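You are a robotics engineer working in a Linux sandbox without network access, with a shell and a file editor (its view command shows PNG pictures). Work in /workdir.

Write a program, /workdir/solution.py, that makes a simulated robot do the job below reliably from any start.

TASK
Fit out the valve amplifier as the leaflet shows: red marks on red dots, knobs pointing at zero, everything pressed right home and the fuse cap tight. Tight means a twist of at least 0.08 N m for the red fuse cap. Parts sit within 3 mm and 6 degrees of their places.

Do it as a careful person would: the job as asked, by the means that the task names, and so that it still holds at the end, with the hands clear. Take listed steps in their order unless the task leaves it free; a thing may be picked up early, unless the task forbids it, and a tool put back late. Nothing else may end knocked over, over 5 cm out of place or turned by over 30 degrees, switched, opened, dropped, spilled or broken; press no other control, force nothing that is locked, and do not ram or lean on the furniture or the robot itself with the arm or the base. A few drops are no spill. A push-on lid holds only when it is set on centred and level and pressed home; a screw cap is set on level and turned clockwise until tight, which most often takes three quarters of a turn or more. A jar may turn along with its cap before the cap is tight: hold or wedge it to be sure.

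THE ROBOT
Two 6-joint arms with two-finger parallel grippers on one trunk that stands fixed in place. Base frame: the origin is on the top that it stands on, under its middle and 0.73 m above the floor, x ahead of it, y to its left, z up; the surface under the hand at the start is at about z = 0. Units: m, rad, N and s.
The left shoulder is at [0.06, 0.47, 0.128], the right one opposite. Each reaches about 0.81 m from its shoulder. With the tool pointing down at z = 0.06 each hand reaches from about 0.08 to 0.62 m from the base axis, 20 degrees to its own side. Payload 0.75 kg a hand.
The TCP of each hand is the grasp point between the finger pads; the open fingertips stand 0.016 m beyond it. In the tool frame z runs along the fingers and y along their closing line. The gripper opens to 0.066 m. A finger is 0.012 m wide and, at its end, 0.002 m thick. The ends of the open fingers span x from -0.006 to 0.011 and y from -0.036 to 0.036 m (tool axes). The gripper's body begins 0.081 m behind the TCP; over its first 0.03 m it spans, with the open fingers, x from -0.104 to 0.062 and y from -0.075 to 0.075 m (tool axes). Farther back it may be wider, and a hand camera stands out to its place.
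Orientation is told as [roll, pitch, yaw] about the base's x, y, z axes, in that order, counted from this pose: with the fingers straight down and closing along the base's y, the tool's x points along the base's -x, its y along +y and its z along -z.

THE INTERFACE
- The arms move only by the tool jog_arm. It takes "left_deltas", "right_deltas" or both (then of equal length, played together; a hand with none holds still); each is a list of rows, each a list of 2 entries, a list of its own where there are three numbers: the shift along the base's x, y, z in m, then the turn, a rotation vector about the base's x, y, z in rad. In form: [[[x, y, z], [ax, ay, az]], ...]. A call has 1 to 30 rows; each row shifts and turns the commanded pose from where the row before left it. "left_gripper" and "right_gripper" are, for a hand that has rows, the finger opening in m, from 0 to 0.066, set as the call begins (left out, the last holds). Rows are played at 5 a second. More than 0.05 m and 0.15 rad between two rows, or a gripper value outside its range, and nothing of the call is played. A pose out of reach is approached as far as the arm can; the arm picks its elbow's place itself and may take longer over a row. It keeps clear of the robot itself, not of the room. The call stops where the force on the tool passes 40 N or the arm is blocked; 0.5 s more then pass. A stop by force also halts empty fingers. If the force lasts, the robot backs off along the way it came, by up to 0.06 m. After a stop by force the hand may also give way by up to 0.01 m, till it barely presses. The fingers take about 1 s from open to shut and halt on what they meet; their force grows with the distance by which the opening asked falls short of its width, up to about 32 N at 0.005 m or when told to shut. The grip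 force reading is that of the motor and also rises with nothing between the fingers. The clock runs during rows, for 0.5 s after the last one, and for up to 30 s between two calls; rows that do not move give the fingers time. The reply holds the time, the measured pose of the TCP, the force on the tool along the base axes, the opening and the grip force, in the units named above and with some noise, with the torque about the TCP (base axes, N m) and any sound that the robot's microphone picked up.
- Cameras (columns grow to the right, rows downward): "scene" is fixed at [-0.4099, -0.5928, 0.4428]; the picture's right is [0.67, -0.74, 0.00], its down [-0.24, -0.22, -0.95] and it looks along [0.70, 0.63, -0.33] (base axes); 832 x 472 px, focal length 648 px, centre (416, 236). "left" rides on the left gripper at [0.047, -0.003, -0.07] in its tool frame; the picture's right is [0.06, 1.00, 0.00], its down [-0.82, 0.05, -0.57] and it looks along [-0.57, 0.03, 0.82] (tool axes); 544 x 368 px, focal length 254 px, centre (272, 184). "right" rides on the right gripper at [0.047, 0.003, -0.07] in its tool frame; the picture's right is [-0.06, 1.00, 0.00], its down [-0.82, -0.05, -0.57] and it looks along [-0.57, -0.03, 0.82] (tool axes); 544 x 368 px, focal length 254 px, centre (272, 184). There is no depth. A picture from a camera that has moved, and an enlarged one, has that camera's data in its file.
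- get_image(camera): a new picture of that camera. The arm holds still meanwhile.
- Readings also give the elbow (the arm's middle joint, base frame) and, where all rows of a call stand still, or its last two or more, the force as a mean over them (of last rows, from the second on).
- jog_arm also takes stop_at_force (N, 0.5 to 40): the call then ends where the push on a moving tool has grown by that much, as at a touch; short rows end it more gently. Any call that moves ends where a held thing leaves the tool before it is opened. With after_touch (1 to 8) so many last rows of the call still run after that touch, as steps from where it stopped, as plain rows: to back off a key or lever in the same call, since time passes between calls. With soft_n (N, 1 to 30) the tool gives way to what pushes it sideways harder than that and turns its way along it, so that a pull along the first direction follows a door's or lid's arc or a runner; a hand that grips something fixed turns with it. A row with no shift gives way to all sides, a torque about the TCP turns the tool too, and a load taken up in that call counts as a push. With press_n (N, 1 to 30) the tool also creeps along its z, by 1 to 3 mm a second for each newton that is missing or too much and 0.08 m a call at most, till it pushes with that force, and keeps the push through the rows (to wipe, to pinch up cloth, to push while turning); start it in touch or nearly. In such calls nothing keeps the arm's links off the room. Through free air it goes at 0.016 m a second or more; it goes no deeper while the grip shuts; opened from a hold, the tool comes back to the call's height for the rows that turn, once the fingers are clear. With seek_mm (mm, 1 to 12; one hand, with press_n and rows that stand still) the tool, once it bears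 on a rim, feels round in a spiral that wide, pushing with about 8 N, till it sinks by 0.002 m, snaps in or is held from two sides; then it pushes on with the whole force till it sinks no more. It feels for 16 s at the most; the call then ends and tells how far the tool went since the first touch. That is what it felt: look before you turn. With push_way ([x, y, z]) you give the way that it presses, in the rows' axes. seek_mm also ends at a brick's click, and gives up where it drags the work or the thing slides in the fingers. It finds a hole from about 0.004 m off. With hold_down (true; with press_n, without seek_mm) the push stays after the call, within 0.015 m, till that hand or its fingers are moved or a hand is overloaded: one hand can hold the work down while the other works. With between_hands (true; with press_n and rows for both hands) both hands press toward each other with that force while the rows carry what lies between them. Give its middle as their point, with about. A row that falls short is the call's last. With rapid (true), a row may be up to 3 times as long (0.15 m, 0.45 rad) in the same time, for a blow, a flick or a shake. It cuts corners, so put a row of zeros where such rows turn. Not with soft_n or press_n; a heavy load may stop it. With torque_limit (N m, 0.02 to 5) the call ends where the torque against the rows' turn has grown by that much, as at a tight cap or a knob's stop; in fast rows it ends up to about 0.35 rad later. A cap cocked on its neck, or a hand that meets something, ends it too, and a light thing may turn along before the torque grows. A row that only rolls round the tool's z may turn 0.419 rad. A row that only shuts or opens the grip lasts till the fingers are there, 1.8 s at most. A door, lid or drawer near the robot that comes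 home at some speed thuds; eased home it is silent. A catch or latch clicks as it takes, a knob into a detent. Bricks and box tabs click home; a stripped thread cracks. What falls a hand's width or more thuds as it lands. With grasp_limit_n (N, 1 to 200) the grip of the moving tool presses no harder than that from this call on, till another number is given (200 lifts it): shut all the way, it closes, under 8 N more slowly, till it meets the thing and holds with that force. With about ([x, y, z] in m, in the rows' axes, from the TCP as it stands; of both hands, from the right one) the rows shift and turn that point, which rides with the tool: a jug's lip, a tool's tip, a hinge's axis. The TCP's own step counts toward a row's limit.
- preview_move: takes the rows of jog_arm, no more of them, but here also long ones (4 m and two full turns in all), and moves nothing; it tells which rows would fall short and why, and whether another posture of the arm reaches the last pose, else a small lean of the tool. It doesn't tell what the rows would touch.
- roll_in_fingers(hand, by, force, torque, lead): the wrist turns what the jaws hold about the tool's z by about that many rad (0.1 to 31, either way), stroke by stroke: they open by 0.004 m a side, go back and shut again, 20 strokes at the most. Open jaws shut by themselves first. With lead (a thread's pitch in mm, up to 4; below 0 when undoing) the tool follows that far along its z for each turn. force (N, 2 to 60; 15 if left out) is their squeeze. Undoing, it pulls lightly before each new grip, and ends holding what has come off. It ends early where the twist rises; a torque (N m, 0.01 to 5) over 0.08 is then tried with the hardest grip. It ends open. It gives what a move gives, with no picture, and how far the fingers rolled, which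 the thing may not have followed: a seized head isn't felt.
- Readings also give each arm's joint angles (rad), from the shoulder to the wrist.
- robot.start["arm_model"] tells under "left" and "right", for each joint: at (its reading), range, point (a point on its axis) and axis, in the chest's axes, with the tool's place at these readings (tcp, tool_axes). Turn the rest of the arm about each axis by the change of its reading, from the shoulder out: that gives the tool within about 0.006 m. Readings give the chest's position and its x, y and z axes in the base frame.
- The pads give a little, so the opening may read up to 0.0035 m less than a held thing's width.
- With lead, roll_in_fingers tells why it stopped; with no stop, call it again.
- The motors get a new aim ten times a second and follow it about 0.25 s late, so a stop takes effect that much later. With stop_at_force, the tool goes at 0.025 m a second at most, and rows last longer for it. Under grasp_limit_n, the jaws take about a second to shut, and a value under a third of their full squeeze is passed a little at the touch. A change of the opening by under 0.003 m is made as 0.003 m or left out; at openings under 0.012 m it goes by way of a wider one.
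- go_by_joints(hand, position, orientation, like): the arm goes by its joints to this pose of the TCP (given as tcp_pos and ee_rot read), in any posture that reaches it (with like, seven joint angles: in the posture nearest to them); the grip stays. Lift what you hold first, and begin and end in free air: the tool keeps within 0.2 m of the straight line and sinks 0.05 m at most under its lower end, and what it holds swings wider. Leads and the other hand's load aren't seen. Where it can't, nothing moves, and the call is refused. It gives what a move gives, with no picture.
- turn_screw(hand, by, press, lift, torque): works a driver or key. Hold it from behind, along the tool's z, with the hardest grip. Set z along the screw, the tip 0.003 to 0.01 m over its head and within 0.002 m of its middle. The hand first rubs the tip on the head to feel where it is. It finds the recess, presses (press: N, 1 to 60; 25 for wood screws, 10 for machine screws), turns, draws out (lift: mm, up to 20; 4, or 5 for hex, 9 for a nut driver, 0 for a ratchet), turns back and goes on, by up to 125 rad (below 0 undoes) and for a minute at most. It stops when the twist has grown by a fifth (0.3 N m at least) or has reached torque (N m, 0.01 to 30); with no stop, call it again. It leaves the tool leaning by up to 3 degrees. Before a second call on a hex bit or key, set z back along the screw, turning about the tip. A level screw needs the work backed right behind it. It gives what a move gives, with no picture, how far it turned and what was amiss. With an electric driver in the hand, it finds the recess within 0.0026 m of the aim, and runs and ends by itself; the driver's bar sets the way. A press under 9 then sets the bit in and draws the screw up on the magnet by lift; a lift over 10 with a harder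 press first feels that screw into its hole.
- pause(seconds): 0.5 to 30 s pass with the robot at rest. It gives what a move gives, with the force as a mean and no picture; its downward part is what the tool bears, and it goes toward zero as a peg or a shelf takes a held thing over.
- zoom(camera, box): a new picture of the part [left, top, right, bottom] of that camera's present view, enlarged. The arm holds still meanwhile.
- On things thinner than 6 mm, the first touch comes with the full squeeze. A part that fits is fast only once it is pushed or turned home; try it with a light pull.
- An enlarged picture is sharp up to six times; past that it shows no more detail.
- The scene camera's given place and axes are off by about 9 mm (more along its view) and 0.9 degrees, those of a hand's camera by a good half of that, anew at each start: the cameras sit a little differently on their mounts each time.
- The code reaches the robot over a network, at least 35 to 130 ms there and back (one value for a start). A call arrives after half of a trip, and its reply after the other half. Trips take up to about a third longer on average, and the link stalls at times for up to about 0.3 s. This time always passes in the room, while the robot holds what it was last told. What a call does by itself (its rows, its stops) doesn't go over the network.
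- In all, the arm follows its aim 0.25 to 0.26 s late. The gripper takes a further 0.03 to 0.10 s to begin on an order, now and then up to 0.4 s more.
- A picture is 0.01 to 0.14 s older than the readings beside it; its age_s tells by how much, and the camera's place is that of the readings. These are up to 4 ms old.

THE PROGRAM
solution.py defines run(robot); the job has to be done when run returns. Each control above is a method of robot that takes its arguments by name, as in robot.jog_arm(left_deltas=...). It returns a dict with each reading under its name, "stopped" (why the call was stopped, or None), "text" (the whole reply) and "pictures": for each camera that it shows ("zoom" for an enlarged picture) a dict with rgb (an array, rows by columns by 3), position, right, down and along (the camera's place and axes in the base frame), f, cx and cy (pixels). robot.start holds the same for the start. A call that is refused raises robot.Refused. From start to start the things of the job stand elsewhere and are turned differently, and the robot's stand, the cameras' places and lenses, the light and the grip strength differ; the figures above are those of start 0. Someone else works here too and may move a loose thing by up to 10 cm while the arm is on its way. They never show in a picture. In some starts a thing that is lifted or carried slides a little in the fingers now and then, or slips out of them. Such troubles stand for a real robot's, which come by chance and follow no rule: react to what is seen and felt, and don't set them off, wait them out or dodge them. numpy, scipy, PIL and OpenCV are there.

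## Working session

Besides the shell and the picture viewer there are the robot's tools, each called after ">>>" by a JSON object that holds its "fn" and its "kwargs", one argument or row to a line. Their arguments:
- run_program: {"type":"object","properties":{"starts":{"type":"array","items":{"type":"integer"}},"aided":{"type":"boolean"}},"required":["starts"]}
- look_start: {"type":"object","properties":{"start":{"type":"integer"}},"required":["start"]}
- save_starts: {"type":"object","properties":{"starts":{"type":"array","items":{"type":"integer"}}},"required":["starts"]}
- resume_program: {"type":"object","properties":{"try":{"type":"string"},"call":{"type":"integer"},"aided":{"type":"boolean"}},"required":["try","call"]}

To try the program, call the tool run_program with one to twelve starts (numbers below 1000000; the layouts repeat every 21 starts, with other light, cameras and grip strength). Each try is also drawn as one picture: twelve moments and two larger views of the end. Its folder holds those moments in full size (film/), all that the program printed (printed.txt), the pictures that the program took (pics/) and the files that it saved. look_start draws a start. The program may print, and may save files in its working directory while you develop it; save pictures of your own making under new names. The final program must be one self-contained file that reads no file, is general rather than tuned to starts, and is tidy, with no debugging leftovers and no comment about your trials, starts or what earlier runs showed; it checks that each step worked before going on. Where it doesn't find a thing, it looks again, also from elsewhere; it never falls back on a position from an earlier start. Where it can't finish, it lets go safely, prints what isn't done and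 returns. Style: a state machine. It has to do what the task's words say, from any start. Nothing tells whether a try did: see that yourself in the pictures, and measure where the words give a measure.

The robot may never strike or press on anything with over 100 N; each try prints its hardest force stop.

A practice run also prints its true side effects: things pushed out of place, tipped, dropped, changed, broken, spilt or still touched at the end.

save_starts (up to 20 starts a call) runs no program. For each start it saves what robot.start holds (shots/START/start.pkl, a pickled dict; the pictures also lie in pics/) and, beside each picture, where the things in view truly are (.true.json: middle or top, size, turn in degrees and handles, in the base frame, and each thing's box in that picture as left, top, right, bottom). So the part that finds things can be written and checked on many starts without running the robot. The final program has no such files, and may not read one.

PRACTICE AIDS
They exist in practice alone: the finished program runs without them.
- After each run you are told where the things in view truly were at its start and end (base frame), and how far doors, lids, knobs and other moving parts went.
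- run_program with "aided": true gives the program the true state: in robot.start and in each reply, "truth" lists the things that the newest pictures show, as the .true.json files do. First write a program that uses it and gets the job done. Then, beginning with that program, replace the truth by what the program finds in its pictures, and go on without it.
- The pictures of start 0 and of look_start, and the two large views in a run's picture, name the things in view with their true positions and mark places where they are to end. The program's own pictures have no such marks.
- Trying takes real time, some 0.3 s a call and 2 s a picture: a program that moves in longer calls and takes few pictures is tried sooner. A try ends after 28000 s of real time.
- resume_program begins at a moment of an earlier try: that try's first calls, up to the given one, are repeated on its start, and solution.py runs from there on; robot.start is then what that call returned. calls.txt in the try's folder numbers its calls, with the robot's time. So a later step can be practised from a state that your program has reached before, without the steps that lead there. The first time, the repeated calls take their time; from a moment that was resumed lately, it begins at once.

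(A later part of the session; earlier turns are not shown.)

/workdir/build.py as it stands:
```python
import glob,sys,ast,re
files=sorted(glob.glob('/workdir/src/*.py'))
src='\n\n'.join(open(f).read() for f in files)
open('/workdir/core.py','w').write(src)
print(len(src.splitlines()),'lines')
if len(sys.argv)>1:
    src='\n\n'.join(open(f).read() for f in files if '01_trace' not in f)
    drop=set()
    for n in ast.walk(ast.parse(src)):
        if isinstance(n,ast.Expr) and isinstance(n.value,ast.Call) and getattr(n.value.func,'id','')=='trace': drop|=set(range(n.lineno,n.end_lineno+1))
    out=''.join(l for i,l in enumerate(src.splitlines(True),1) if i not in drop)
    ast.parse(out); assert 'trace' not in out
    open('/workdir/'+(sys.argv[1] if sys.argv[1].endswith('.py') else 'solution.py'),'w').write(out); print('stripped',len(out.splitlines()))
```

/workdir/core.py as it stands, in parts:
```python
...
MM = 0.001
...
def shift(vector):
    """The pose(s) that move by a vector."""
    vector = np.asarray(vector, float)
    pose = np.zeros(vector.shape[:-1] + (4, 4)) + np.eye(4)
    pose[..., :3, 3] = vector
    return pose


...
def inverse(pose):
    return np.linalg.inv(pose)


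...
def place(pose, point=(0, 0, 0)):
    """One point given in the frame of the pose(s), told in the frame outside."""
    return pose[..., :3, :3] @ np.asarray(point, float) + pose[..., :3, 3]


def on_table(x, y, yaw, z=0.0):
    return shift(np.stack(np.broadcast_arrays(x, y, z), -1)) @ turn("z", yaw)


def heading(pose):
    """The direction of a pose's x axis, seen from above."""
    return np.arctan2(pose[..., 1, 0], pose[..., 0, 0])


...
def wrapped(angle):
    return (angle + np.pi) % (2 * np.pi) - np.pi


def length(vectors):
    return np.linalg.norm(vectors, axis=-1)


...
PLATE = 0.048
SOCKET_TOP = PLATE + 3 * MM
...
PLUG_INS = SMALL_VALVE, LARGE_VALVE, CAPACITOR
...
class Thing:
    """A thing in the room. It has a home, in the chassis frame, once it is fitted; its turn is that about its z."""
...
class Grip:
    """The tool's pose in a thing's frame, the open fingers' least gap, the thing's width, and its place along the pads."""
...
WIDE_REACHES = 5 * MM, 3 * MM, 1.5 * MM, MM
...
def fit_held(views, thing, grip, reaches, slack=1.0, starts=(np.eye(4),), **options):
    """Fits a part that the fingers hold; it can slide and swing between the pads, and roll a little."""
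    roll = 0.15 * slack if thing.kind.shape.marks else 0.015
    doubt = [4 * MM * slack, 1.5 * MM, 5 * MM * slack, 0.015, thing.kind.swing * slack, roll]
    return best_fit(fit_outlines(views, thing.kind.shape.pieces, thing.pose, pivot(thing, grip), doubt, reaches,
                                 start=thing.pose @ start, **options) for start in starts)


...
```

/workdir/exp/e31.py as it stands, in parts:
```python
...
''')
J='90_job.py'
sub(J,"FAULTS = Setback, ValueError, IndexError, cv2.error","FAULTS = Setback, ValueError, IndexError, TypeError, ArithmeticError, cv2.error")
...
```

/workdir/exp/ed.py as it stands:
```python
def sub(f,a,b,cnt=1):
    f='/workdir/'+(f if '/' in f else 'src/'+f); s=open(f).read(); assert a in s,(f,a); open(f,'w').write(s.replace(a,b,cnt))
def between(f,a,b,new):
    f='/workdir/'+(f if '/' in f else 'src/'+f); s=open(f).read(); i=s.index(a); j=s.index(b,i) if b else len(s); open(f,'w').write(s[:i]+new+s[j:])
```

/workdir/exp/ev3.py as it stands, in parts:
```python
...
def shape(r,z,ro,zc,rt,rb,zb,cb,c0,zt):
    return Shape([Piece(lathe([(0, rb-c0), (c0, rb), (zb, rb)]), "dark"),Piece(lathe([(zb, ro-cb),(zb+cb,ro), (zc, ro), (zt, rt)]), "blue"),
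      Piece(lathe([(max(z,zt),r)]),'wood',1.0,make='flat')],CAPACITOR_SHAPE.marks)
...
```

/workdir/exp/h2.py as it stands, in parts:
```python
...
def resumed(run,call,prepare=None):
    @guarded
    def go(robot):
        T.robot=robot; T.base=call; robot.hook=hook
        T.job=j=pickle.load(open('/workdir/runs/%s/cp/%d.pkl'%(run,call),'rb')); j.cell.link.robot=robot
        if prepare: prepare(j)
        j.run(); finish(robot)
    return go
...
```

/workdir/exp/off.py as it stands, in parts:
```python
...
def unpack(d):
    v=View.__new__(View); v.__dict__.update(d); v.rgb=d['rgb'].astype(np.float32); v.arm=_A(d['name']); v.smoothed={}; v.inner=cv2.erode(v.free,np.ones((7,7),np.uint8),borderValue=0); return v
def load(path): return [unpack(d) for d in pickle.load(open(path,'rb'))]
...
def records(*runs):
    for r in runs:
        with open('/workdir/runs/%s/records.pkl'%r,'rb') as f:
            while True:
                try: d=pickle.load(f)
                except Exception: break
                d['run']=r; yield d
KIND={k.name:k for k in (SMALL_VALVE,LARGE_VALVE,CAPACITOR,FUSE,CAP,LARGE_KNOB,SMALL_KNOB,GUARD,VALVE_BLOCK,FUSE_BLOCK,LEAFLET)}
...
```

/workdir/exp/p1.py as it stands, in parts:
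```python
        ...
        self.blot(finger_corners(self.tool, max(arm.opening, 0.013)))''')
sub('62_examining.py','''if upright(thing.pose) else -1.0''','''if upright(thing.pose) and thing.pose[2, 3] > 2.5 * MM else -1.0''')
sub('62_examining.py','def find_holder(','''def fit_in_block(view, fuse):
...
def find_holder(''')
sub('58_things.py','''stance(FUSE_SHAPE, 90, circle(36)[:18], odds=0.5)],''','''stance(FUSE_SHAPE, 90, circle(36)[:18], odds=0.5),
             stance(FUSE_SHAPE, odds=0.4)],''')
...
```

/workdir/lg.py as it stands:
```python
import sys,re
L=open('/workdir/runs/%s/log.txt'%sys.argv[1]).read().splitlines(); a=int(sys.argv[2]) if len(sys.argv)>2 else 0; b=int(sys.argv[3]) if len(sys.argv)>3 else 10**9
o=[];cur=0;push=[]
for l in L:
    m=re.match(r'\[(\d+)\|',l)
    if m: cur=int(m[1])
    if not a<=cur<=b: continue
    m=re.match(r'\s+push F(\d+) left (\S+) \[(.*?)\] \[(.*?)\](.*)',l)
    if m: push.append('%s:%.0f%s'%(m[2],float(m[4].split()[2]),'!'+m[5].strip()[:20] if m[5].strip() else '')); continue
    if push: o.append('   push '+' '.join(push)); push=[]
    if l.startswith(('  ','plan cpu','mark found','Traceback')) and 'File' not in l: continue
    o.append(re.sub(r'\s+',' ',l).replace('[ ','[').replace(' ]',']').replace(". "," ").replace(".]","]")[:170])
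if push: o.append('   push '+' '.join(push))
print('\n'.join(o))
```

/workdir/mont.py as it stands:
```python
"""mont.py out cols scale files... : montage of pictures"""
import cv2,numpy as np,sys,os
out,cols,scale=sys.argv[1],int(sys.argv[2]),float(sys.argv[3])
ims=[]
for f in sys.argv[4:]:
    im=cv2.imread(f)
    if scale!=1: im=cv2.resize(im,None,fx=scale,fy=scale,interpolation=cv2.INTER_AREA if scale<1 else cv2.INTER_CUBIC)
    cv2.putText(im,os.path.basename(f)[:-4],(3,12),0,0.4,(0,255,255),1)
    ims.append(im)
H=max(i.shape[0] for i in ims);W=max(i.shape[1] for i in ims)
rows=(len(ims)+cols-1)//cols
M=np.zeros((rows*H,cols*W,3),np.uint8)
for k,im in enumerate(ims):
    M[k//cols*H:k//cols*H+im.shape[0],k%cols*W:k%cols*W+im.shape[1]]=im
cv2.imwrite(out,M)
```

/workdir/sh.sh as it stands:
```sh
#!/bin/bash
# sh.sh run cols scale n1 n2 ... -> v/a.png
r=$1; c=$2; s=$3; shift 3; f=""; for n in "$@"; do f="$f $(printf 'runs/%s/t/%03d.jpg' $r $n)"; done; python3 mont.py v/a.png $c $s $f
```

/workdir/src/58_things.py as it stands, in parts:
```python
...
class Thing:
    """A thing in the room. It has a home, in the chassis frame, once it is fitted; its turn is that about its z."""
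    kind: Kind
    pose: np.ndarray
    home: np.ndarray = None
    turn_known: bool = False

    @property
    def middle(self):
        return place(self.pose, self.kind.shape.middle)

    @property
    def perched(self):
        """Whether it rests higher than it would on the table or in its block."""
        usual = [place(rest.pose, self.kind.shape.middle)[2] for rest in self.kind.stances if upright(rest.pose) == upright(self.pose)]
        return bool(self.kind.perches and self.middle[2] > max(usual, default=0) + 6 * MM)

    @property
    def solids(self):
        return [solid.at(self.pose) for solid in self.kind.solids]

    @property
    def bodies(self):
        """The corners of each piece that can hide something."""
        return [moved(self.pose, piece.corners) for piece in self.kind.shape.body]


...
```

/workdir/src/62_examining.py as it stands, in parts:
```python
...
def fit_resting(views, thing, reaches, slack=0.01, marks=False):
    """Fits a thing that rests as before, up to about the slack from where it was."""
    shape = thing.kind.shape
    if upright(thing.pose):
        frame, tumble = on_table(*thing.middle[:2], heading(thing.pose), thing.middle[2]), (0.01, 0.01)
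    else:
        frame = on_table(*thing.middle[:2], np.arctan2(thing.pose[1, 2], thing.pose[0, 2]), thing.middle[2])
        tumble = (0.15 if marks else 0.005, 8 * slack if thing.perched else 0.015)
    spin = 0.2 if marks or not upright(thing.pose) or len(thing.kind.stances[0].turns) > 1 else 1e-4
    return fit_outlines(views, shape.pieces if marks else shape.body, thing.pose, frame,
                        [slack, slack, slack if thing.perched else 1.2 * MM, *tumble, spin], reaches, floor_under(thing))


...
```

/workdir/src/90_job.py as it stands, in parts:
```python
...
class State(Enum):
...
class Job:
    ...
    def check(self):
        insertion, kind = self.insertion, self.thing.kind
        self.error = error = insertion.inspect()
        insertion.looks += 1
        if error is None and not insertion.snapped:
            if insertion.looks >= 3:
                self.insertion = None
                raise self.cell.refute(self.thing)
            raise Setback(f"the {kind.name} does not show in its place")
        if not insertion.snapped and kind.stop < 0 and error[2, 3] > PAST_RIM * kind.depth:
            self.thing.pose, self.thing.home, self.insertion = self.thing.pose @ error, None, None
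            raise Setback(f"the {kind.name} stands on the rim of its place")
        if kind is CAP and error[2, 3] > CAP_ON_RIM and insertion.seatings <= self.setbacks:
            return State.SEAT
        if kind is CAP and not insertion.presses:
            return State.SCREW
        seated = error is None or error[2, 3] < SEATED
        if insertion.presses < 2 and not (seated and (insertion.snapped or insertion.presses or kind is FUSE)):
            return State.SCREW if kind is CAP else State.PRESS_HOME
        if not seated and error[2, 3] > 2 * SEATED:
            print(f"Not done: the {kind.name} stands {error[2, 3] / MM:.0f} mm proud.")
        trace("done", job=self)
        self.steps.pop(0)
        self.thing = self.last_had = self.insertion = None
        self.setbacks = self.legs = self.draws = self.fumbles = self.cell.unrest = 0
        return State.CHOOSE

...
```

```bash
cd /workdir; cat src/74_planning.py
```

```text
# ------------------------------------------------------------------------------------------------
# Planning a part's way home. Where no one grip suits both ends, the part goes from hand to hand,
# or it is set down on the way and taken again, by either hand: upright if that will do (a valve in
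# the block, anything else on the table), or else lying in the open.
# ------------------------------------------------------------------------------------------------

LEG_COST, HAND_OVER_COST, LAST_RESORT = 1.5, 2.6, 30.0
# The costs that are good enough without any rest on the way, and with upright rests alone.
GOOD_ENOUGH = 2.5, 8.5
# How much wider than a part the fingers open when it goes from hand to hand.
HAND_OVER_PLAY = 0.016
# A lying part is drawn aside by so much if every grip on it costs so much.
DRAW, HEMMED_IN = 0.028, 3.5


def tool_costs(cell, arm, thing, tools, gap, rise):
    """How awkward the tool poses are, infinite where they can't be had.

    The hand has to be able to come and go along its fingers, and to lift the thing by the rise.
    """
    costs = np.full(len(tools), np.inf)
    joints = arm.solve(np.array([tools, shift(UP * rise) @ tools, tools @ shift(-UP * STAND_OFF)]), 0.015)
    fine = np.flatnonzero(np.ptp(joints, axis=0).max(-1) < 0.9)
    for some in np.array_split(fine, len(fine) // 300 + 1):
        room = arm_clearance(arm, joints[:, some], cell.furniture(thing), gap).min(0)
        tight = (room > 0) & (room < 0.02)
        on_the_way = np.linspace(joints[:1, some[tight]], joints[1:, some[tight]], 5)[1:-1]
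        room[tight] = np.minimum(room[tight], arm_clearance(arm, on_the_way, cell.furniture(thing), gap).min((0, 1)))
        over_table = arm_clearance(arm, joints[0, some], [TABLE], gap)
        leeway = arm.leeway(joints[:, some]).min(0)
        awkward = sum(weight * np.maximum(1 - spare / enough, 0) ** power for spare, enough, weight, power in
                      ((leeway, 0.25, 0.8, 2), (leeway, 0.1, 3, 2), (room, 12 * MM, 1.5, 1), (room, 3.5 * MM, 3, 1)))
        costs[some] = np.where((room > 0) & (over_table > 0.5 * MM), awkward, np.inf)
    return costs


def hold_costs(cell, arm, thing, places, grips, rise=STAND_OFF, most_slant=10 * DEG):
    """How ill each grip suits the thing at each place: places by grips. The fingers should close level."""
    poses, gaps = np.array([grip.pose for grip in grips]), np.array([grip.gap for grip in grips])
    slants = np.arcsin(np.abs(places[:, 2, :3] @ poses[:, :3, 1].T).clip(max=1))
    from_above = places[:, 2, :3] @ poses[:, :3, 2].T < 0.05
    costs = np.full(slants.shape, np.inf)
    for gap in np.unique(gaps):
        rows, columns = np.nonzero((slants < most_slant) & from_above & (gaps == gap))
        costs[rows, columns] = tool_costs(cell, arm, thing, places[rows] @ poses[columns], gap, rise)
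    return costs + slants / (15 * DEG) + [grip.cost for grip in grips]


def fitting_costs(cell, arm, thing, step, grips):
    """As hold_costs, at the step's homes. It helps if the hand's own camera sees the red mark."""
    poses = np.array([grip.pose for grip in grips])
    costs = 0.5 * np.array([grip.cost for grip in grips])
    if thing.kind in PLUG_INS:
        costs += 0.25 * (1 + unit(place(poses, CAMERA_ON_TOOL)[:, :2])[:, 1])
    rise = thing.kind.depth + thing.kind.headroom
    return costs + hold_costs(cell, arm, thing, cell.chassis @ step.homes, grips, rise)


def open_places(cell, thing, pose, yaws, count):
    """The pose, taken to some of the places on the table that are well clear of all else."""
    poses = on_table(*grid(np.arange(0.11, 0.52, 0.03), np.arange(-0.33, 0.34, 0.03), yaws)) @ pose
    free = clearance(*placed_balls(poses, thing.kind.balls), cell.furniture(thing)) > 0.022
    return poses[cell.random.permutation(np.flatnonzero(free))[:count]]


def standing_places(cell, thing):
    """Poses in which the thing can be stood upright, but for its turn."""
    if thing.kind in PLUG_INS:
        others = [other.middle for other in cell.things if other is not thing and other.kind in PLUG_INS]
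        return shift(np.reshape([hole for hole in holes_for(thing.kind, cell.things)
                                 if all(length((hole - middle)[:2]) > 0.03 for middle in others)], (-1, 3)))
    yaws, count = (circle(12)[:6], 400) if thing.kind is GUARD else ([0.0], 40 * (thing.kind is not FUSE))
    return open_places(cell, thing, thing.kind.stances[0].pose, yaws, count)


def lying_places(cell, thing):
    """Poses in which the thing can be laid down, but for its turn."""
    can_lie = thing.kind in (*PLUG_INS, GUARD)
    return open_places(cell, thing, thing.kind.stances[can_lie].pose, circle(12), 300 * can_lie)


def taking_costs(cell, arm, thing, pose):
    """How ill each grip suits for taking the part from where it rests."""
    return hold_costs(cell, arm, thing, pose[None], grips_for(thing.kind), most_slant=35 * DEG)


def hooks(thing, way):
    """Grips in which one of the open fingers is just behind the flank of a lying part, to draw it that way."""
    hold = thing.kind.holds[0]
    gap, radius = hold.width * MM + 0.012, hold.width * MM / 2 + 2 * MM
    rise, tilt, roll = grid(DEG * np.array([0, 15, 30, 42]), DEG * np.arange(-45, 46, 15), circle(2))
    tips = thing.middle + np.outer(radius * np.sin(rise), UP) + np.outer(gap / 2 - radius * np.cos(rise), way)
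    tools = shift(tips) @ pointing(np.arctan2(way[0], -way[1]), tilt, roll) @ shift(-FINGERTIP.mean(0))
    return [Grip(inverse(thing.pose) @ tool, gap, cost) for tool, cost in zip(tools, 2 * rise + 2 * tilt ** 2)]


def choose_draw(cell, thing):
    """The arm, the hook and the shift for a lying part that is too hemmed in to be taken; None if there is no need or no way."""
    def awkwardness(pose):
        return min(taking_costs(cell, arm, thing, pose).min() for arm in cell.arms)

    if thing.kind not in PLUG_INS or upright(thing.pose) or thing.perched or awkwardness(thing.pose) < HEMMED_IN:
        return None
    options = []
    for draw in np.outer([-DRAW, DRAW], unit(np.cross(UP, thing.pose[:3, 2]))):
        poses, grips = np.array([thing.pose, shift(draw) @ thing.pose]), hooks(thing, unit(draw))
        room = clearance(*placed_balls(poses[1:], thing.kind.balls), cell.furniture(thing))[0]
        if room > 0 and awkwardness(poses[1]) < HEMMED_IN:
            for arm in cell.arms:
                costs = cell.varied(hold_costs(cell, arm, thing, poses, grips).sum(0))
                options.append((costs.min(), (arm, grips[costs.argmin()], draw)))
    cost, choice = min(options, key=lambda option: option[0], default=(np.inf, None))
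    trace("draw", cost=cost, options=[round(float(option[0]), 1) for option in options])
    return choice if np.isfinite(cost) else None


def hands_apart(grips, other):
    """How far a hand with each of the grips stays from the other hand with its grip."""
    balls = gripper_balls(other.width + HAND_OVER_PLAY)
    centres, radii = placed_balls(np.array([grip.pose for grip in grips]), balls)
    distances = (cdist(centres.reshape(-1, 3), moved(other.pose, balls[:, :3])) - radii).min(1)
    return (distances.reshape(len(grips), -1) - radii).min(1)


def meeting_place(cell, giver, taking):
    """A pose in the air for the held part at which both hands are at ease, each on its own side."""
    x, y, z, azimuth, tilt, roll = grid([0.22, 0.32], [-0.08, 0, 0.08], [0.24], circle(12), DEG * np.arange(10, 91, 20), circle(12))
    poses = shift(np.column_stack([x, y, z])) @ pointing(azimuth, tilt, roll) @ inverse(giver.grip.pose)
    costs = np.zeros(len(poses))
    for arm, grip in ((giver, giver.grip), (cell.other(giver), taking)):
        tools = poses @ grip.pose
        costs += tool_costs(cell, arm, giver.held, tools, WIDE_OPEN, 0.0) + tools[:, :3, 2] @ [0, 2 * arm.side, 1]
    if not np.isfinite(costs).any():
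        raise Setback(f"the hands cannot meet at the {giver.held.kind.name}")
    return poses[cell.varied(costs).argmin()]


class Plan:
    """What it costs to get a part home with each grip, and from each rest.

    places: where it could be set down; a rest is such a place and a turn about the part's own axis
    tables: hold_costs at the places; arms by places by sides by grips from one side
    direct, endings: the costs of getting home at once, and in the best way; arms by sides by grips
    remaining: the costs from the rests on; places by turns
    """

    def __init__(self, cell, thing, step):
        self.cell, self.thing, self.step = cell, thing, step
        self.grips, self.sides = grips_for(thing.kind), thing.kind.sides
        self.places, self.remaining = np.empty((0, 4, 4)), np.empty((0, self.sides))
        self.finders = [standing_places, lying_places]
        direct = self.by_sides(lambda arm: fitting_costs(cell, arm, thing, replace(step, turns=np.zeros(1)), self.grips))
        self.direct = np.min([np.roll(direct[:, 0], side, 1)
                              for side in range(0, self.sides, self.sides // len(step.turns))], 0)
        self.tables = direct[:, :0]
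        self.endings = self.direct + (0 if thing.turn_known else np.inf)

    def by_sides(self, costs_for):
        costs = np.array([costs_for(arm) for arm in self.cell.arms], np.float32)
        return costs.reshape(*costs.shape[:2], self.sides, len(self.grips) // self.sides)

    def hand_over_costs(self, arm, grips, count=300, least=1.5 * MM):
        """The other hand's best grips, and what it costs to get home by each of them from each of the arm's grips."""
        costs = self.direct[self.cell.arms.index(self.cell.other(arm))].ravel()
        best = np.argsort(costs)[:count * (self.thing.kind in PLUG_INS)]
        apart = np.reshape([hands_apart(grips, self.grips[index]) for index in best], (-1, len(grips)))
        table = HAND_OVER_COST + costs[best, None] + 3 * np.maximum(1 - apart / (6 * MM), 0)
        return [self.grips[index] for index in best], np.where(apart > least, table, np.inf)

    @cached_property
    def without_rests(self):
        handed = self.by_sides(lambda arm: self.hand_over_costs(arm, self.grips, 20, 5 * MM)[1].min(0, initial=np.inf)[None])
        return np.minimum(self.direct, handed[:, 0])

    def spread(self, endings, remaining):
        """Lowers the endings and the remaining costs by what each makes of the other."""
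        endings, remaining = endings.copy(), remaining.copy()
        for _ in range(3):
            for side in range(self.sides):
                onward = (self.tables + np.roll(endings, side, 1)[:, None]).min((0, 2, 3))
                remaining[:, side] = np.minimum(remaining[:, side], LEG_COST + onward)
            for side in range(self.sides):
                onward = (self.tables + remaining[:, side, None, None]).min(1, initial=np.inf)
                endings = np.minimum(endings, np.roll(onward, -side, 1))
        return endings, remaining

    def widen(self):
        """Takes the next kind of rests into the plan. The mark of a part is sure to show only when it stands."""
        places = self.finders.pop(0)(self.cell, self.thing)
        table = self.by_sides(lambda arm: hold_costs(self.cell, arm, self.thing, places, self.grips))
        self.places, self.tables = np.vstack([self.places, places]), np.hstack([self.tables, table])
        unknown = np.full((len(self.places), self.sides), LAST_RESORT, np.float32)
        self.endings, self.remaining = self.spread(self.without_rests, unknown)
        if not self.thing.turn_known:
            standing = np.where(upright(self.places)[:, None], self.remaining, unknown)
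            self.endings, self.remaining = self.spread(self.direct + np.inf, standing)

    def choose_grip(self):
        """The arm and the grip with which to take the part from where it rests."""
        cell, thing = self.cell, self.thing
        first = cell.varied(self.by_sides(lambda arm: taking_costs(cell, arm, thing, thing.pose))[:, 0])
        for enough in GOOD_ENOUGH:
            if np.isfinite(first).any() and (first + self.endings).min() > enough:
                self.widen()
        costs = (first + self.endings).reshape(len(cell.arms), -1)
        if not np.isfinite(costs).any():
            raise Missing(thing.kind, "cannot be taken from where it seems to be")
        which, index = np.unravel_index(costs.argmin(), costs.shape)
        trace("grip", cost=costs.min(), arm=cell.arms[which], grip=self.grips[index])
        return cell.arms[which], self.grips[index]

    def rest_costs(self, arm):
        """All rests, and what it costs to get the held part home by way of each."""
        rests = (self.places[:, None] @ turn("z", circle(self.sides))).reshape(-1, 4, 4)
        return rests, hold_costs(self.cell, arm, self.thing, rests, [arm.grip])[:, 0] + self.remaining.ravel()

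    def costs_ahead(self, arm):
        """What it costs to get the held part home: by way of a rest, at once, and by way of the other hand."""
        if not self.thing.turn_known:
            return np.array([0, np.inf, np.inf])
        at_once = fitting_costs(self.cell, arm, self.thing, self.step, [arm.grip]).min() - 1.0
        if at_once > GOOD_ENOUGH[1] and standing_places in self.finders:
            self.widen()
        costs = self.rest_costs(arm)[1], at_once, self.hand_over_costs(arm, [arm.grip])[1]
        trace("place", costs=np.round([np.min(cost, initial=np.inf) for cost in costs], 1))
        return np.array([np.min(cost, initial=np.inf) for cost in costs])

    def choose_home(self, arm):
        """The held part's home in the chassis frame."""
        costs = fitting_costs(self.cell, arm, self.thing, self.step, [arm.grip])[:, 0]
        return self.step.homes[self.cell.varied(costs).argmin()]

    def choose_taking(self, arm):
        """The other hand's grip on the held part."""
        grips, costs = self.hand_over_costs(arm, [arm.grip])
        return grips[self.cell.varied(costs[:, 0]).argmin()]

    def choose_rest(self, arm, in_the_open):
        """Where to set the held part down; as it hangs now if it has no better rest."""
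        while True:
            rests, costs = self.rest_costs(arm)
            costs[upright(rests) & (in_the_open and self.thing.kind in PLUG_INS)] = np.inf
            costs += 2 * length(place(rests) - place(arm.carried().pose))
            if costs.min(initial=np.inf) < LAST_RESORT or not self.finders:
                return rests[self.cell.varied(costs).argmin()] if np.isfinite(costs).any() else self.last_rest(arm)
            self.widen()

    def last_rest(self, arm):
        pose = shift(-arm.carried().middle) @ arm.held.pose
        pose[2, 3] -= moved(pose, self.thing.kind.shape.corners)[:, 2].min()
        places = open_places(self.cell, self.thing, pose, circle(12), 300)
        costs = tool_costs(self.cell, arm, self.thing, places @ arm.grip.pose, arm.grip.gap, STAND_OFF)
        if not np.isfinite(costs).any():
            raise Setback(f"there is no place for the {self.thing.kind.name} as it is held")
        return places[self.cell.varied(costs + length(place(places)[:, :2] - [0.3, 0])).argmin()]
```

```bash
cd /workdir; cat src/86_screwing.py; cat dev_full.py
```

```text
# ------------------------------------------------------------------------------------------------
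# Screwing the fuse cap tight: strokes of the wrist round it
# ------------------------------------------------------------------------------------------------

TIGHT_TWIST = 0.08
MOST_TURN = 8 * np.pi
CAP_GAP, CAP_ON_RIM, OVER_CAP = 0.032, 4.3 * MM, 0.04
TWIST_ROW, TWIST_ROWS, SINK_PER_ROW = 0.12, 3, 0.1 * MM


def longest_stroke(cell, arm, cap):
    """The joints for a long clockwise stroke round the cap, with the fingers leaning as little as can be."""
    hold, best = CAP.holds[0], []
    for tilt in DEG * np.array([0, 6, -6, 12, -12, 18, -18, 25, -25]):
        tools = (cap.pose @ shift(UP * (hold.height + 2) * MM) @ pointing(np.arange(4 * np.pi, 0, -TWIST_ROW), tilt, 0)
                 @ shift(-UP * hold.back * MM))
        joints, over = arm.solve(tools, 0.025), arm.solve(shift(UP * OVER_CAP) @ tools)
        free = (arm_clearance(arm, np.nan_to_num(joints), cell.furniture(cap), CAP_GAP) > MM) & np.isfinite(joints + over)[:, 0]
        joined = free[1:] & free[:-1] & (np.abs(np.diff(joints, axis=0)).max(1) < 2 * TWIST_ROW)
        best = max([best, *np.split(joints, np.flatnonzero(~joined) + 1)], key=len)
        if len(best) * TWIST_ROW > 1.8:
            break
    return best


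def come_to_cap(cell, cap, height):
    """Puts the fingers round the cap, which stands that high over its home; returns the arm and its stroke."""
    arm = max(cell.arms, key=lambda arm: len(longest_stroke(cell, arm, cap)))
    cell.park(cell.other(arm))
    for looked in (False, True):
        path = longest_stroke(cell, arm, cap)
        if len(path) <= 2 * TWIST_ROWS:
            raise Setback("no hand can get at the fuse cap")
        if not looked:
            cell.go(arm, arm.reach(shift(UP * OVER_CAP) @ tool_pose(arm.side, path[0])), CAP_GAP + 0.012)
            cap.pose = shift(-UP * height) @ last_look(arm, Thing(CAP, shift(UP * height) @ cap.pose))
    arm.line(tool_pose(arm.side, path[0]), 0.15)
    return arm, path


def grip_cap(arm, tool):
    arm.settle(tool, -UP)
    arm.set_gap(0.0)
    if abs(arm.opening - CAP.holds[0].width * MM) > 4 * MM:
        raise Setback("the fuse cap is not between the fingers")


def seat_cap(cell, cap, height):
    """Takes the cap that has stopped on the holder's rim, and feels with it for the way down."""
    arm, path = come_to_cap(cell, cap, height)
    grip_cap(arm, shift(UP * (height - 3 * MM)) @ tool_pose(arm.side, path[0]))
    arm.seek(-UP, 5)
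    arm.set_gap(CAP_GAP)
    arm.back_off(UP)


def read_twist(arm):
    """The twist against a clockwise turn, the wrist's friction included; the mean of some readings."""
    twists = [-arm.reading("moment") @ arm.tool[:3, 2]]
    for _ in range(2):
        arm.link.call("pause", seconds=0.5)
        twists.append(-arm.reading("moment") @ arm.tool[:3, 2])
    return np.mean(twists)


def stroke(arm, path, easy):
    """Turns the gripped cap along the joint path; returns the rows played, and whether it came tight.

    easy collects the twists of the free turning. The stroke also ends where the hand is pushed aside.
    """
    leads, planned = arm.leads_for(path), place(tool_pose(arm.side, path))
    planned += place(arm.tool) - planned[0]
    aims = shift(-np.outer(np.arange(len(path)), UP * SINK_PER_ROW)) @ arm.aim_for(path, leads)
    for played in range(TWIST_ROWS, len(path), TWIST_ROWS):
        reply = arm.jog(arm.rows_through(aims[played - TWIST_ROWS:played + 1]))
        twist, miss = read_twist(arm), place(arm.tool) - planned[played]
        tight = len(easy) > 1 and twist > np.median(easy) + TIGHT_TWIST
        trace("twist", roll=played * TWIST_ROW, twist=twist, aside=length(miss[:2]) / MM, sunk=-miss[2] / MM, resists=tight)
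        if tight or reply["stopped"] or length(miss[:2]) > 4 * MM:
            break
        easy.append(twist)
    arm.lead = leads[played]
    arm.jog([[(UP * max(played * SINK_PER_ROW + miss[2], 0)).tolist(), STILL_ROW[1]]])
    return played, tight


def screw_tight(cell, cap, height, easy):
    """Screws on the cap that stands on its holder, till it is tight at once under a new grip as well."""
    arm, path = come_to_cap(cell, cap, height)
    was_tight, total = False, 0
    while total * TWIST_ROW < MOST_TURN:
        grip_cap(arm, tool_pose(arm.side, path[0]))
        played, tight = stroke(arm, path, easy)
        arm.set_gap(CAP_GAP)
        if was_tight and tight and played <= 2 * TWIST_ROWS:
            return arm.back_off(UP)
        arm.follow(path[played::-1])
        was_tight, total = tight, total + played
    raise Setback("the fuse cap does not come tight")
import sys; sys.path[:0]=['/workdir','/workdir/exp']
import h2
def run(robot): h2.full(robot)
```

```bash
cd /workdir; cat > /tmp/e2.py <<'E'
import sys; sys.path.insert(0,'/workdir/exp')
from ed import *
sub('62_examining.py','''        frame, tumble = on_table(*thing.middle[:2], heading(thing.pose), thing.middle[2]), (0.01, 0.01)
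''','''        frame, rise, tumble = on_table(*thing.middle[:2], heading(thing.pose), thing.middle[2]), 1.2 * MM, (0.01, 0.01)
''')
sub('62_examining.py','''        tumble = (0.15 if marks else 0.005, 8 * slack if thing.perched else 0.015)
''','''        rise, tip = (slack, 8 * slack) if thing.perched else (1.2 * MM, 0.015)
        tumble = (0.15 if marks else 0.005, tip)
''')
sub('62_examining.py','''[slack, slack, slack if thing.perched else 1.2 * MM, *tumble, spin]''','''[slack, slack, rise, *tumble, spin]''')
sub('58_things.py','''    @cached_property
    def balls(self):
        return np.vstack([solid.balls() for solid in self.solids])
''','''    @property
    def snaps_in(self):
        return self.stop < 0

    @cached_property
    def balls(self):
        return np.vstack([solid.balls() for solid in self.solids])
''')
sub('90_job.py',"if not insertion.snapped and kind.stop < 0 and","if kind.snaps_in and not insertion.snapped and")
E
python3 /tmp/e2.py && python3 build.py
cat > solution.py <<'E'
import sys; sys.path[:0]=['/workdir','/workdir/exp']
import h2
def prep(j): j.state=h2.State.CHECK; j.steps=j.steps[:1]
def run(robot): h2.resumed('040_start106',531,prep)(robot)
E
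ls runs/040_start106/cp | sort -n | tr '\n' ' '
```

```text
3245 lines
0.pkl 74.pkl 114.pkl 122.pkl 133.pkl 148.pkl 163.pkl 172.pkl 192.pkl 201.pkl 212.pkl 223.pkl 229.pkl 245.pkl 247.pkl 249.pkl 260.pkl 270.pkl 296.pkl 302.pkl 314.pkl 327.pkl 351.pkl 370.pkl 372.pkl 374.pkl 385.pkl 394.pkl 406.pkl 412.pkl 428.pkl 430.pkl 432.pkl 447.pkl 457.pkl 478.pkl 488.pkl 497.pkl 509.pkl 516.pkl 529.pkl 531.pkl 533.pkl 540.pkl 542.pkl 544.pkl 566.pkl 568.pkl 594.pkl 596.pkl 601.pkl 611.pkl 622.pkl 628.pkl 638.pkl 640.pkl 642.pkl 647.pkl 656.pkl 667.pkl 688.pkl 695.pkl 697.pkl 699.pkl 882.pkl 884.pkl 890.pkl 901.pkl 912.pkl 924.pkl 936.pkl 938.pkl 940.pkl 945.pkl 955.pkl 967.pkl 973.pkl 985.pkl 987.pkl 989.pkl 994.pkl 1009.pkl 1014.pkl 1033.pkl 1038.pkl 1049.pkl 1062.pkl 1075.pkl 1094.pkl 1096.pkl 1098.pkl 
```

>>> {"fn": "resume_program", "kwargs": {
  "try": "040_start106",
  "call": 531,
  "aided": true
}}

```text
start 106: the program ran to its end; ended at 1010 s after 106 calls; force stops 0; side effects: none; picture: runs/041_start106/film.png
truly, at the start (base frame, m): amplifier chassis middle [0.405, 0.061, 0.048], turned -91.0 degrees; small valve middle [0.374, 0.458, 0.015], turned 133.0 degrees; small valve middle [0.177, 0.303, 0.015], turned 7.0 degrees; large valve middle [0.466, 0.329, 0.059], turned -109.0 degrees; blue can capacitor middle [0.259, 0.253, 0.017], turned -123.0 degrees; red fuse cap middle [0.283, -0.178, 0.011], turned 102.0 degrees; large cream knob middle [0.103, 0.105, 0.01], turned -159.0 degrees; small cream knob middle [0.163, 0.105, 0.01], turned 103.0 degrees; valve guard middle [0.47, -0.245, 0.032], turned 2.0 degrees; beech fuse block middle [0.235, -0.033, 0.008], turned -81.0 degrees; beech valve block middle [0.435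, 0.364, 0.011], turned -94.0 degrees; leaflet middle [0.634, 0.07, 0.133], turned -90.0 degrees; green dotted key middle [0.415, -0.348, 0.009], turned -89.0 degrees
truly, at the end (base frame, m): amplifier chassis middle [0.405, 0.061, 0.048], turned -91.0 degrees; small valve middle [0.432, 0.117, 0.08], turned -90.0 degrees; small valve middle [0.433, 0.164, 0.08], turned -92.0 degrees; large valve middle [0.432, 0.064, 0.089], turned -90.0 degrees; blue can capacitor middle [0.443, 0.004, 0.074], turned -91.0 degrees; red fuse cap middle [0.283, -0.178, 0.011], turned 102.0 degrees; large cream knob middle [0.103, 0.105, 0.01], turned -159.0 degrees; small cream knob middle [0.163, 0.105, 0.01], turned 103.0 degrees; valve guard middle [0.47, -0.245, 0.032], turned 2.0 degrees; black key middle [0.27, -0.45, 0.015], turned -92.0 degrees; black key middle [0.27, -0.395, 0.015], turned -89.0 degrees; black key middle [0.27, -0.505, 0.015], turned -86.0 degrees; orange dotted key middle [0.415, -0.456, 0.009], turned -91.0 degrees; purple dotted key middle [0.415, -0.402, 0.009], turned -90.0 degrees; blue dotted key middle [0.415, -0.51, 0.009], turned -89.0 degrees; green dotted key middle [0.415, -0.348, 0.009], turned -89.0 degrees
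```

```bash
cd /workdir; python3 lg.py 041_start106 0 9999 | cut -c1-170 | head -60
```

```text
[531|860] == CHECK capacitor cpu 1
[533|860] glimpse shift=[0.6 -0 -0]
[533|860] inspect [1] capacitor 0.19 d [-0.6 -0.3 7.5 -0.9 -0.3 1.6] marks [0, 11] ERR [-0.1 0.3 7.6 -0.8 -0.3 1.6] TRUE [-2 6 16] yaw 3 tilt 0
[533|860] SETBACK CHECK Setback the capacitor does not show in its place | check:3179
[533|860] == RECOVER capacitor cpu 2
[533|860] == FIND_CHASSIS capacitor cpu 2
[540|871] chassis left 26 [401.1 64.9 -0.3 -0.1 -0.1 -90.2] ([0.405, 0.061, 0.048], -91.0)
[540|871] == CHOOSE capacitor cpu 2
[542|874] == CHECK capacitor cpu 3
[544|874] inspect [2, 3] capacitor 0.32 d [-2 4.7 14.3 -0.2 0.2 1.9] marks [19, 21] ERR [-1.9 4.7 14.3 -0.2 0.3 1.9] TRUE [-2 6 16] yaw 3 tilt 0
[544|874] SETBACK CHECK Setback the capacitor stands on the rim of its place | check:3182
[544|874] == RECOVER capacitor cpu 3
[544|874] == FIND_CHASSIS capacitor cpu 3
[550|879] chassis left 26 [401.1 64.8 -0.4 -0 -0.1 -90.2] ([0.405, 0.061, 0.048], -91.0)
[550|879] == CHOOSE capacitor cpu 3
[550|879] == LOCATE capacitor cpu 3
[553|882] locate [4] capacitor 0.65 d [-0.4 -0.3 -2 0 -0.1 -0] 
[553|882] mark [5] capacitor 0.66 d [0.2 -0.1 -0.9 -0.2 -0.1 0.8] mark 0.00 0
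[556|889] mark [6] capacitor 0.60 d [0.4 -1.9 4.1 0.9 0.2 119.3] mark 0.00 0
[559|895] mark [7] capacitor 0.67 d [-0.3 -0.5 3 -0.5 -0.6 0.5] mark 0.80 23
[559|895] == TAKE capacitor cpu 7
[559|895] grip right cost 3.20 h46 w34 tilt 30 eye [83 2 92]
[564|915] last look [8] capacitor 0.59 d [-0.5 1.2 -0.4 0.7 -0.4 -0] 
[568|922] closed 32.5 gap 58 F 33.0 miss [-1.2 0.3 0.5 0.3 0.1 -0.1]
[570|924] held [9] capacitor 0.57 d [0.5 -0.3 0.8 -0.1 -0 0.3] (slid 0.57 kept 0.57)
[570|924] == CARRY capacitor cpu 20
[570|924] place costs=[inf 0.9 inf]
[570|924] == BRING capacitor cpu 20
[573|925] held [10] capacitor 0.56 d [0.1 0.1 0 0 -0.1 0.3] (slid 0.57 kept 0.56)
[581|936] measure [11, 12] capacitor 0.58 d [0 0.1 0.1 0.6 0.5 0.4] marks [13, 22] ERR [-1.6 -1.1 25.9 0.1 0.7 0.2] TRUE [-2 -0 42] yaw 0 tilt 1
[582|938] == ALIGN capacitor cpu 21
[589|948] measure [13, 14] capacitor 0.55 d [-0.4 -0.2 -0.1 0.1 0.6 0.2] marks [9, 22] ERR [1.7 0.1 3 -0 0.3 0.3] TRUE [1 1 19] yaw 0 tilt 1
[596|958] measure [15, 16] capacitor 0.48 d [-0.2 -0.1 -0.3 0.6 0.3 2.1] marks [11, 22] ERR [-0.7 -0.7 6.2 0.5 0.4 2.3] TRUE [-1 -0 22] yaw 0 tilt 1
[603|969] measure [17, 18] capacitor 0.57 d [0.2 0.2 0.3 -0.5 -0.2 -2] marks [14, 22] ERR [-1.2 0.9 7.1 -0.2 0.1 -2] TRUE [-2 2 23] yaw -2 tilt 1
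[610|979] measure [19, 20] capacitor 0.47 d [-0.1 -0 -0.1 1.1 0.6 4.4] marks [9, 21] ERR [0.6 -0.4 0.7 0.8 0.5 4.4] TRUE [1 0 16] yaw 0 tilt 1
[610|979] == PRESS capacitor cpu 22
   push 19.2:1 17.5:2 16.2:3 15.1:4 13.7:6 12.6:5 11.0:5 10.0:5 9.8:8 9.1:8 8.1:12 7.6:14
[623|992] !! snap
   push 3.4:16!snap 3.3:16
[625|994] == RELEASE capacitor cpu 22
[627|999] == CHECK capacitor cpu 23
[629|999] inspect [21, 22] capacitor 0.52 d [0.9 0 0.4 -0.6 0 -0.7] marks [13, 20] ERR [0.8 -0 0.3 -0.5 -0.1 -0.7] TRUE [0 1 -0] yaw 0 tilt 1
[629|999] DONE capacitor legs 2 snapped True presses 0 tries 0 TRUE [0 1 -0] yaw 0 tilt 1
[629|999] == CHOOSE cpu 23
[629|999] == FINISH cpu 23
[634|1010] PRINT All parts are fitted.
[637|1010] END cpu 23 rss 371
```

```bash
cd /workdir; ./sh.sh 041_start106 2 1.3 17 18 19 20
```

```text
(no output)
```

View /workdir/v/a.png

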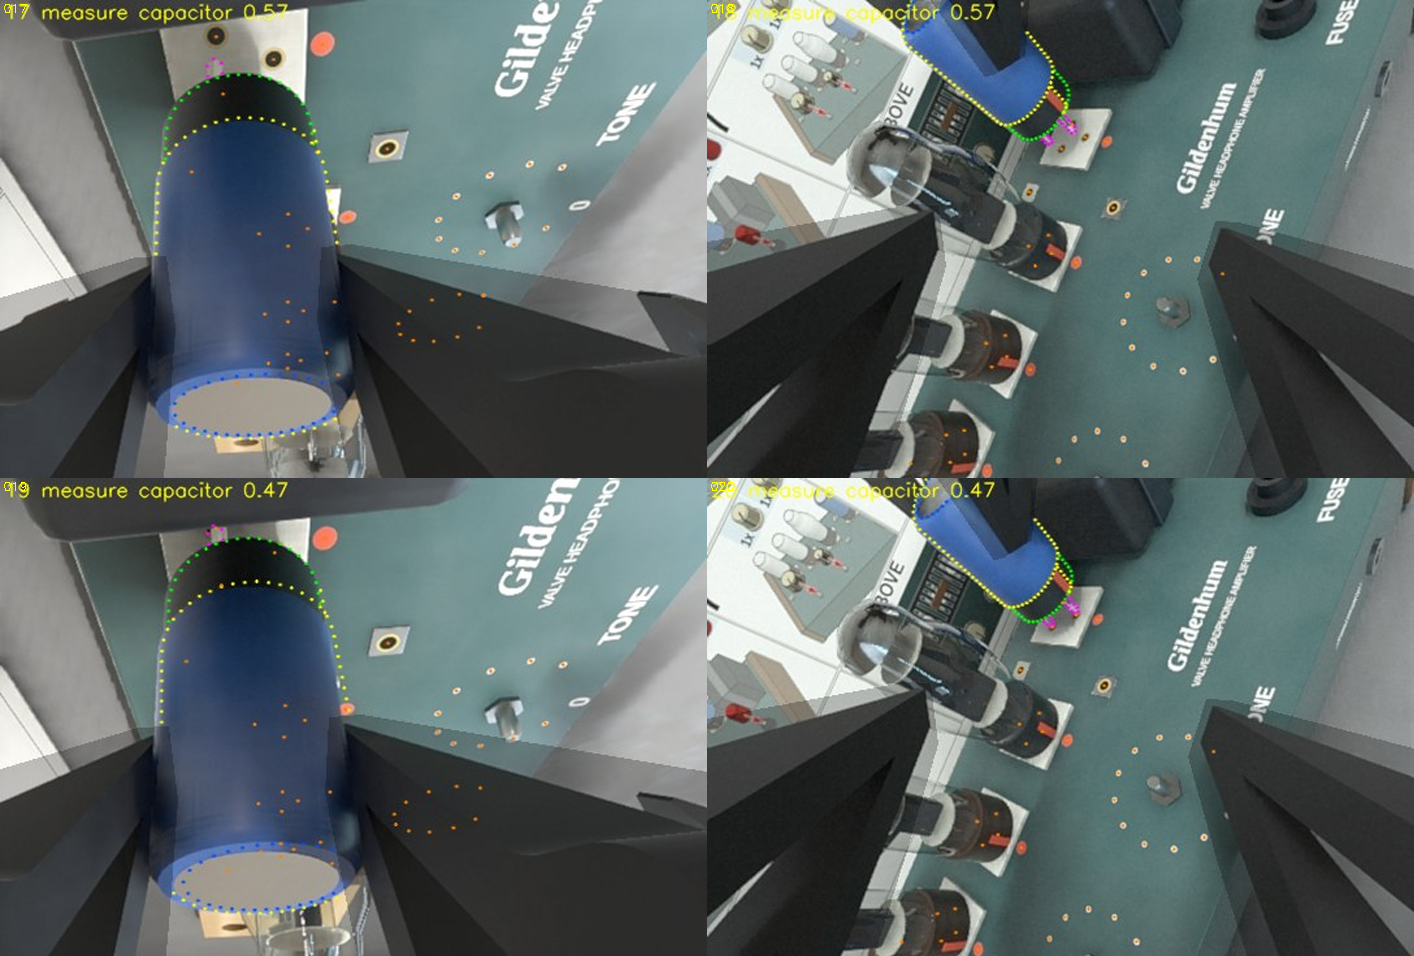

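```bash
cd /workdir/exp; cat > pl.py <<'E'
from off import *
import os, collections
runs=sorted(os.path.basename(p) for p in glob.glob('/workdir/runs/04[01]_*')+glob.glob('/workdir/runs/037_*'))
part=int(sys.argv[1]); runs=runs[part::2]
TR={'small valve':'small valve','large valve':'large valve','capacitor':'blue can capacitor','large knob':'large cream knob','small knob':'small cream knob'}
out=[]
for d in records(*runs):
    if d['tag']!='measure' or d['kind'] not in TR or len(d['views'])<2: continue
    k=KIND[d['kind']]; views=[unpack(v) for v in d['views']]; g=Grip(**d['grip']); th=Thing(k,d['prior'])
    tr=d['truth']
    if TR[k.name] not in tr or 'amplifier chassis' not in tr: continue
    c=tr['amplifier chassis'][0]; C=on_table(*c['centre'][:2],np.radians(c['yaw']))
    est=place(inverse(d['chassis'])@d['pose'],k.shape.middle)
    t=min(tr[TR[k.name]],key=lambda t:length(place(inverse(C),t['centre'])-est))
    true=place(inverse(C),t['centre']); tyaw=np.degrees(wrapped(np.radians(t['yaw']-c['yaw'])))
    if length(true-est)>0.012: continue
    floor=d['chassis'][2,3]+(SOCKET_TOP if k in PLUG_INS else PLATE+2*MM)-MM
    row=[]
    for p in (0,0.4,1.0):
        f=fit_held(views,th,g,WIDE_REACHES[1:],floor=floor,play=p*MM*np.eye(3))
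        e=inverse(shift(f.drift)@d['chassis'])@f.pose
        row.append([f.score,*((place(e,k.shape.middle)-true)*1000),np.degrees(heading(e))-tyaw,length(f.drift)*1000])
    out.append((d['run'],d['n'],k.name,np.array(row)))
pickle.dump(out,open('pl%d.pkl'%part,'wb'))
E
(python3 pl.py 0 & python3 pl.py 1; wait) 2>&1 | tail; cat > pl2.py <<'E'
import pickle,numpy as np
np.set_printoptions(precision=2,suppress=True,linewidth=200)
o=pickle.load(open('pl0.pkl','rb'))+pickle.load(open('pl1.pkl','rb'))
for k in sorted({x[2] for x in o}):
    a=np.array([x[3] for x in o if x[2]==k]); print(k,len(a))
    for i in range(a.shape[1]): print('  ',i,'score %.3f'%a[:,i,0].mean(),'rms',np.sqrt((a[:,i,1:]**2).mean(0)),'p90 yaw %.1f'%np.percentile(abs(a[:,i,4]),90),'p90 xy %.1f'%np.percentile(np.hypot(a[:,i,1],a[:,i,2]),90),'mean',a[:,i,1:5].mean(0))
E
python3 pl2.py
```

```text
capacitor 104
   0 score 0.612 rms [0.51 0.6  0.52 2.33 0.  ] p90 yaw 4.4 p90 xy 1.2 mean [ 0.16 -0.21 -0.28  0.26]
   1 score 0.620 rms [0.54 0.66 0.51 1.99 0.37] p90 yaw 3.7 p90 xy 1.3 mean [ 0.21 -0.29 -0.27 -0.41]
   2 score 0.624 rms [0.54 0.89 0.56 1.99 0.9 ] p90 yaw 3.2 p90 xy 1.5 mean [ 0.11 -0.33 -0.16 -0.53]
large knob 51
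   0 score 0.577 rms [0.64 0.6  0.41 0.98 0.  ] p90 yaw 1.4 p90 xy 1.2 mean [-0.02  0.16 -0.16 -0.17]
   1 score 0.606 rms [0.74 0.64 0.33 0.8  0.7 ] p90 yaw 1.2 p90 xy 1.5 mean [ 0.12  0.2   0.03 -0.08]
   2 score 0.616 rms [1.16 0.77 0.5  0.67 1.4 ] p90 yaw 1.0 p90 xy 2.1 mean [ 0.27  0.24  0.32 -0.04]
large valve 63
   0 score 0.574 rms [0.45 0.37 0.57 1.26 0.  ] p90 yaw 2.2 p90 xy 0.9 mean [ 0.07 -0.15 -0.5  -0.63]
   1 score 0.580 rms [0.42 0.37 0.66 1.28 0.29] p90 yaw 1.6 p90 xy 0.8 mean [-0.05 -0.06 -0.59 -0.53]
   2 score 0.583 rms [0.6  0.54 0.93 1.39 0.88] p90 yaw 2.0 p90 xy 1.3 mean [-0.31  0.26 -0.85 -0.62]
small knob 54
   0 score 0.615 rms [0.63 0.41 2.44 1.39 0.  ] p90 yaw 2.0 p90 xy 1.1 mean [-0.01 -0.01  0.51 -0.3 ]
   1 score 0.631 rms [0.71 0.6  2.43 1.41 0.5 ] p90 yaw 2.2 p90 xy 1.3 mean [-0.03 -0.09  0.63 -0.24]
   2 score 0.638 rms [1.06 0.96 2.45 1.45 1.19] p90 yaw 2.3 p90 xy 2.2 mean [-0.06 -0.21  0.86 -0.26]
small valve 135
   0 score 0.533 rms [0.4  0.75 0.34 1.12 0.  ] p90 yaw 1.7 p90 xy 1.3 mean [-0.12 -0.53  0.1  -0.44]
   1 score 0.542 rms [0.52 0.79 0.33 1.3  0.4 ] p90 yaw 2.0 p90 xy 1.5 mean [-0.3  -0.53 -0.06  0.02]
   2 score 0.548 rms [1.07 0.9  0.64 1.35 1.16] p90 yaw 2.1 p90 xy 2.1 mean [-0.71 -0.39 -0.42  0.08]
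```

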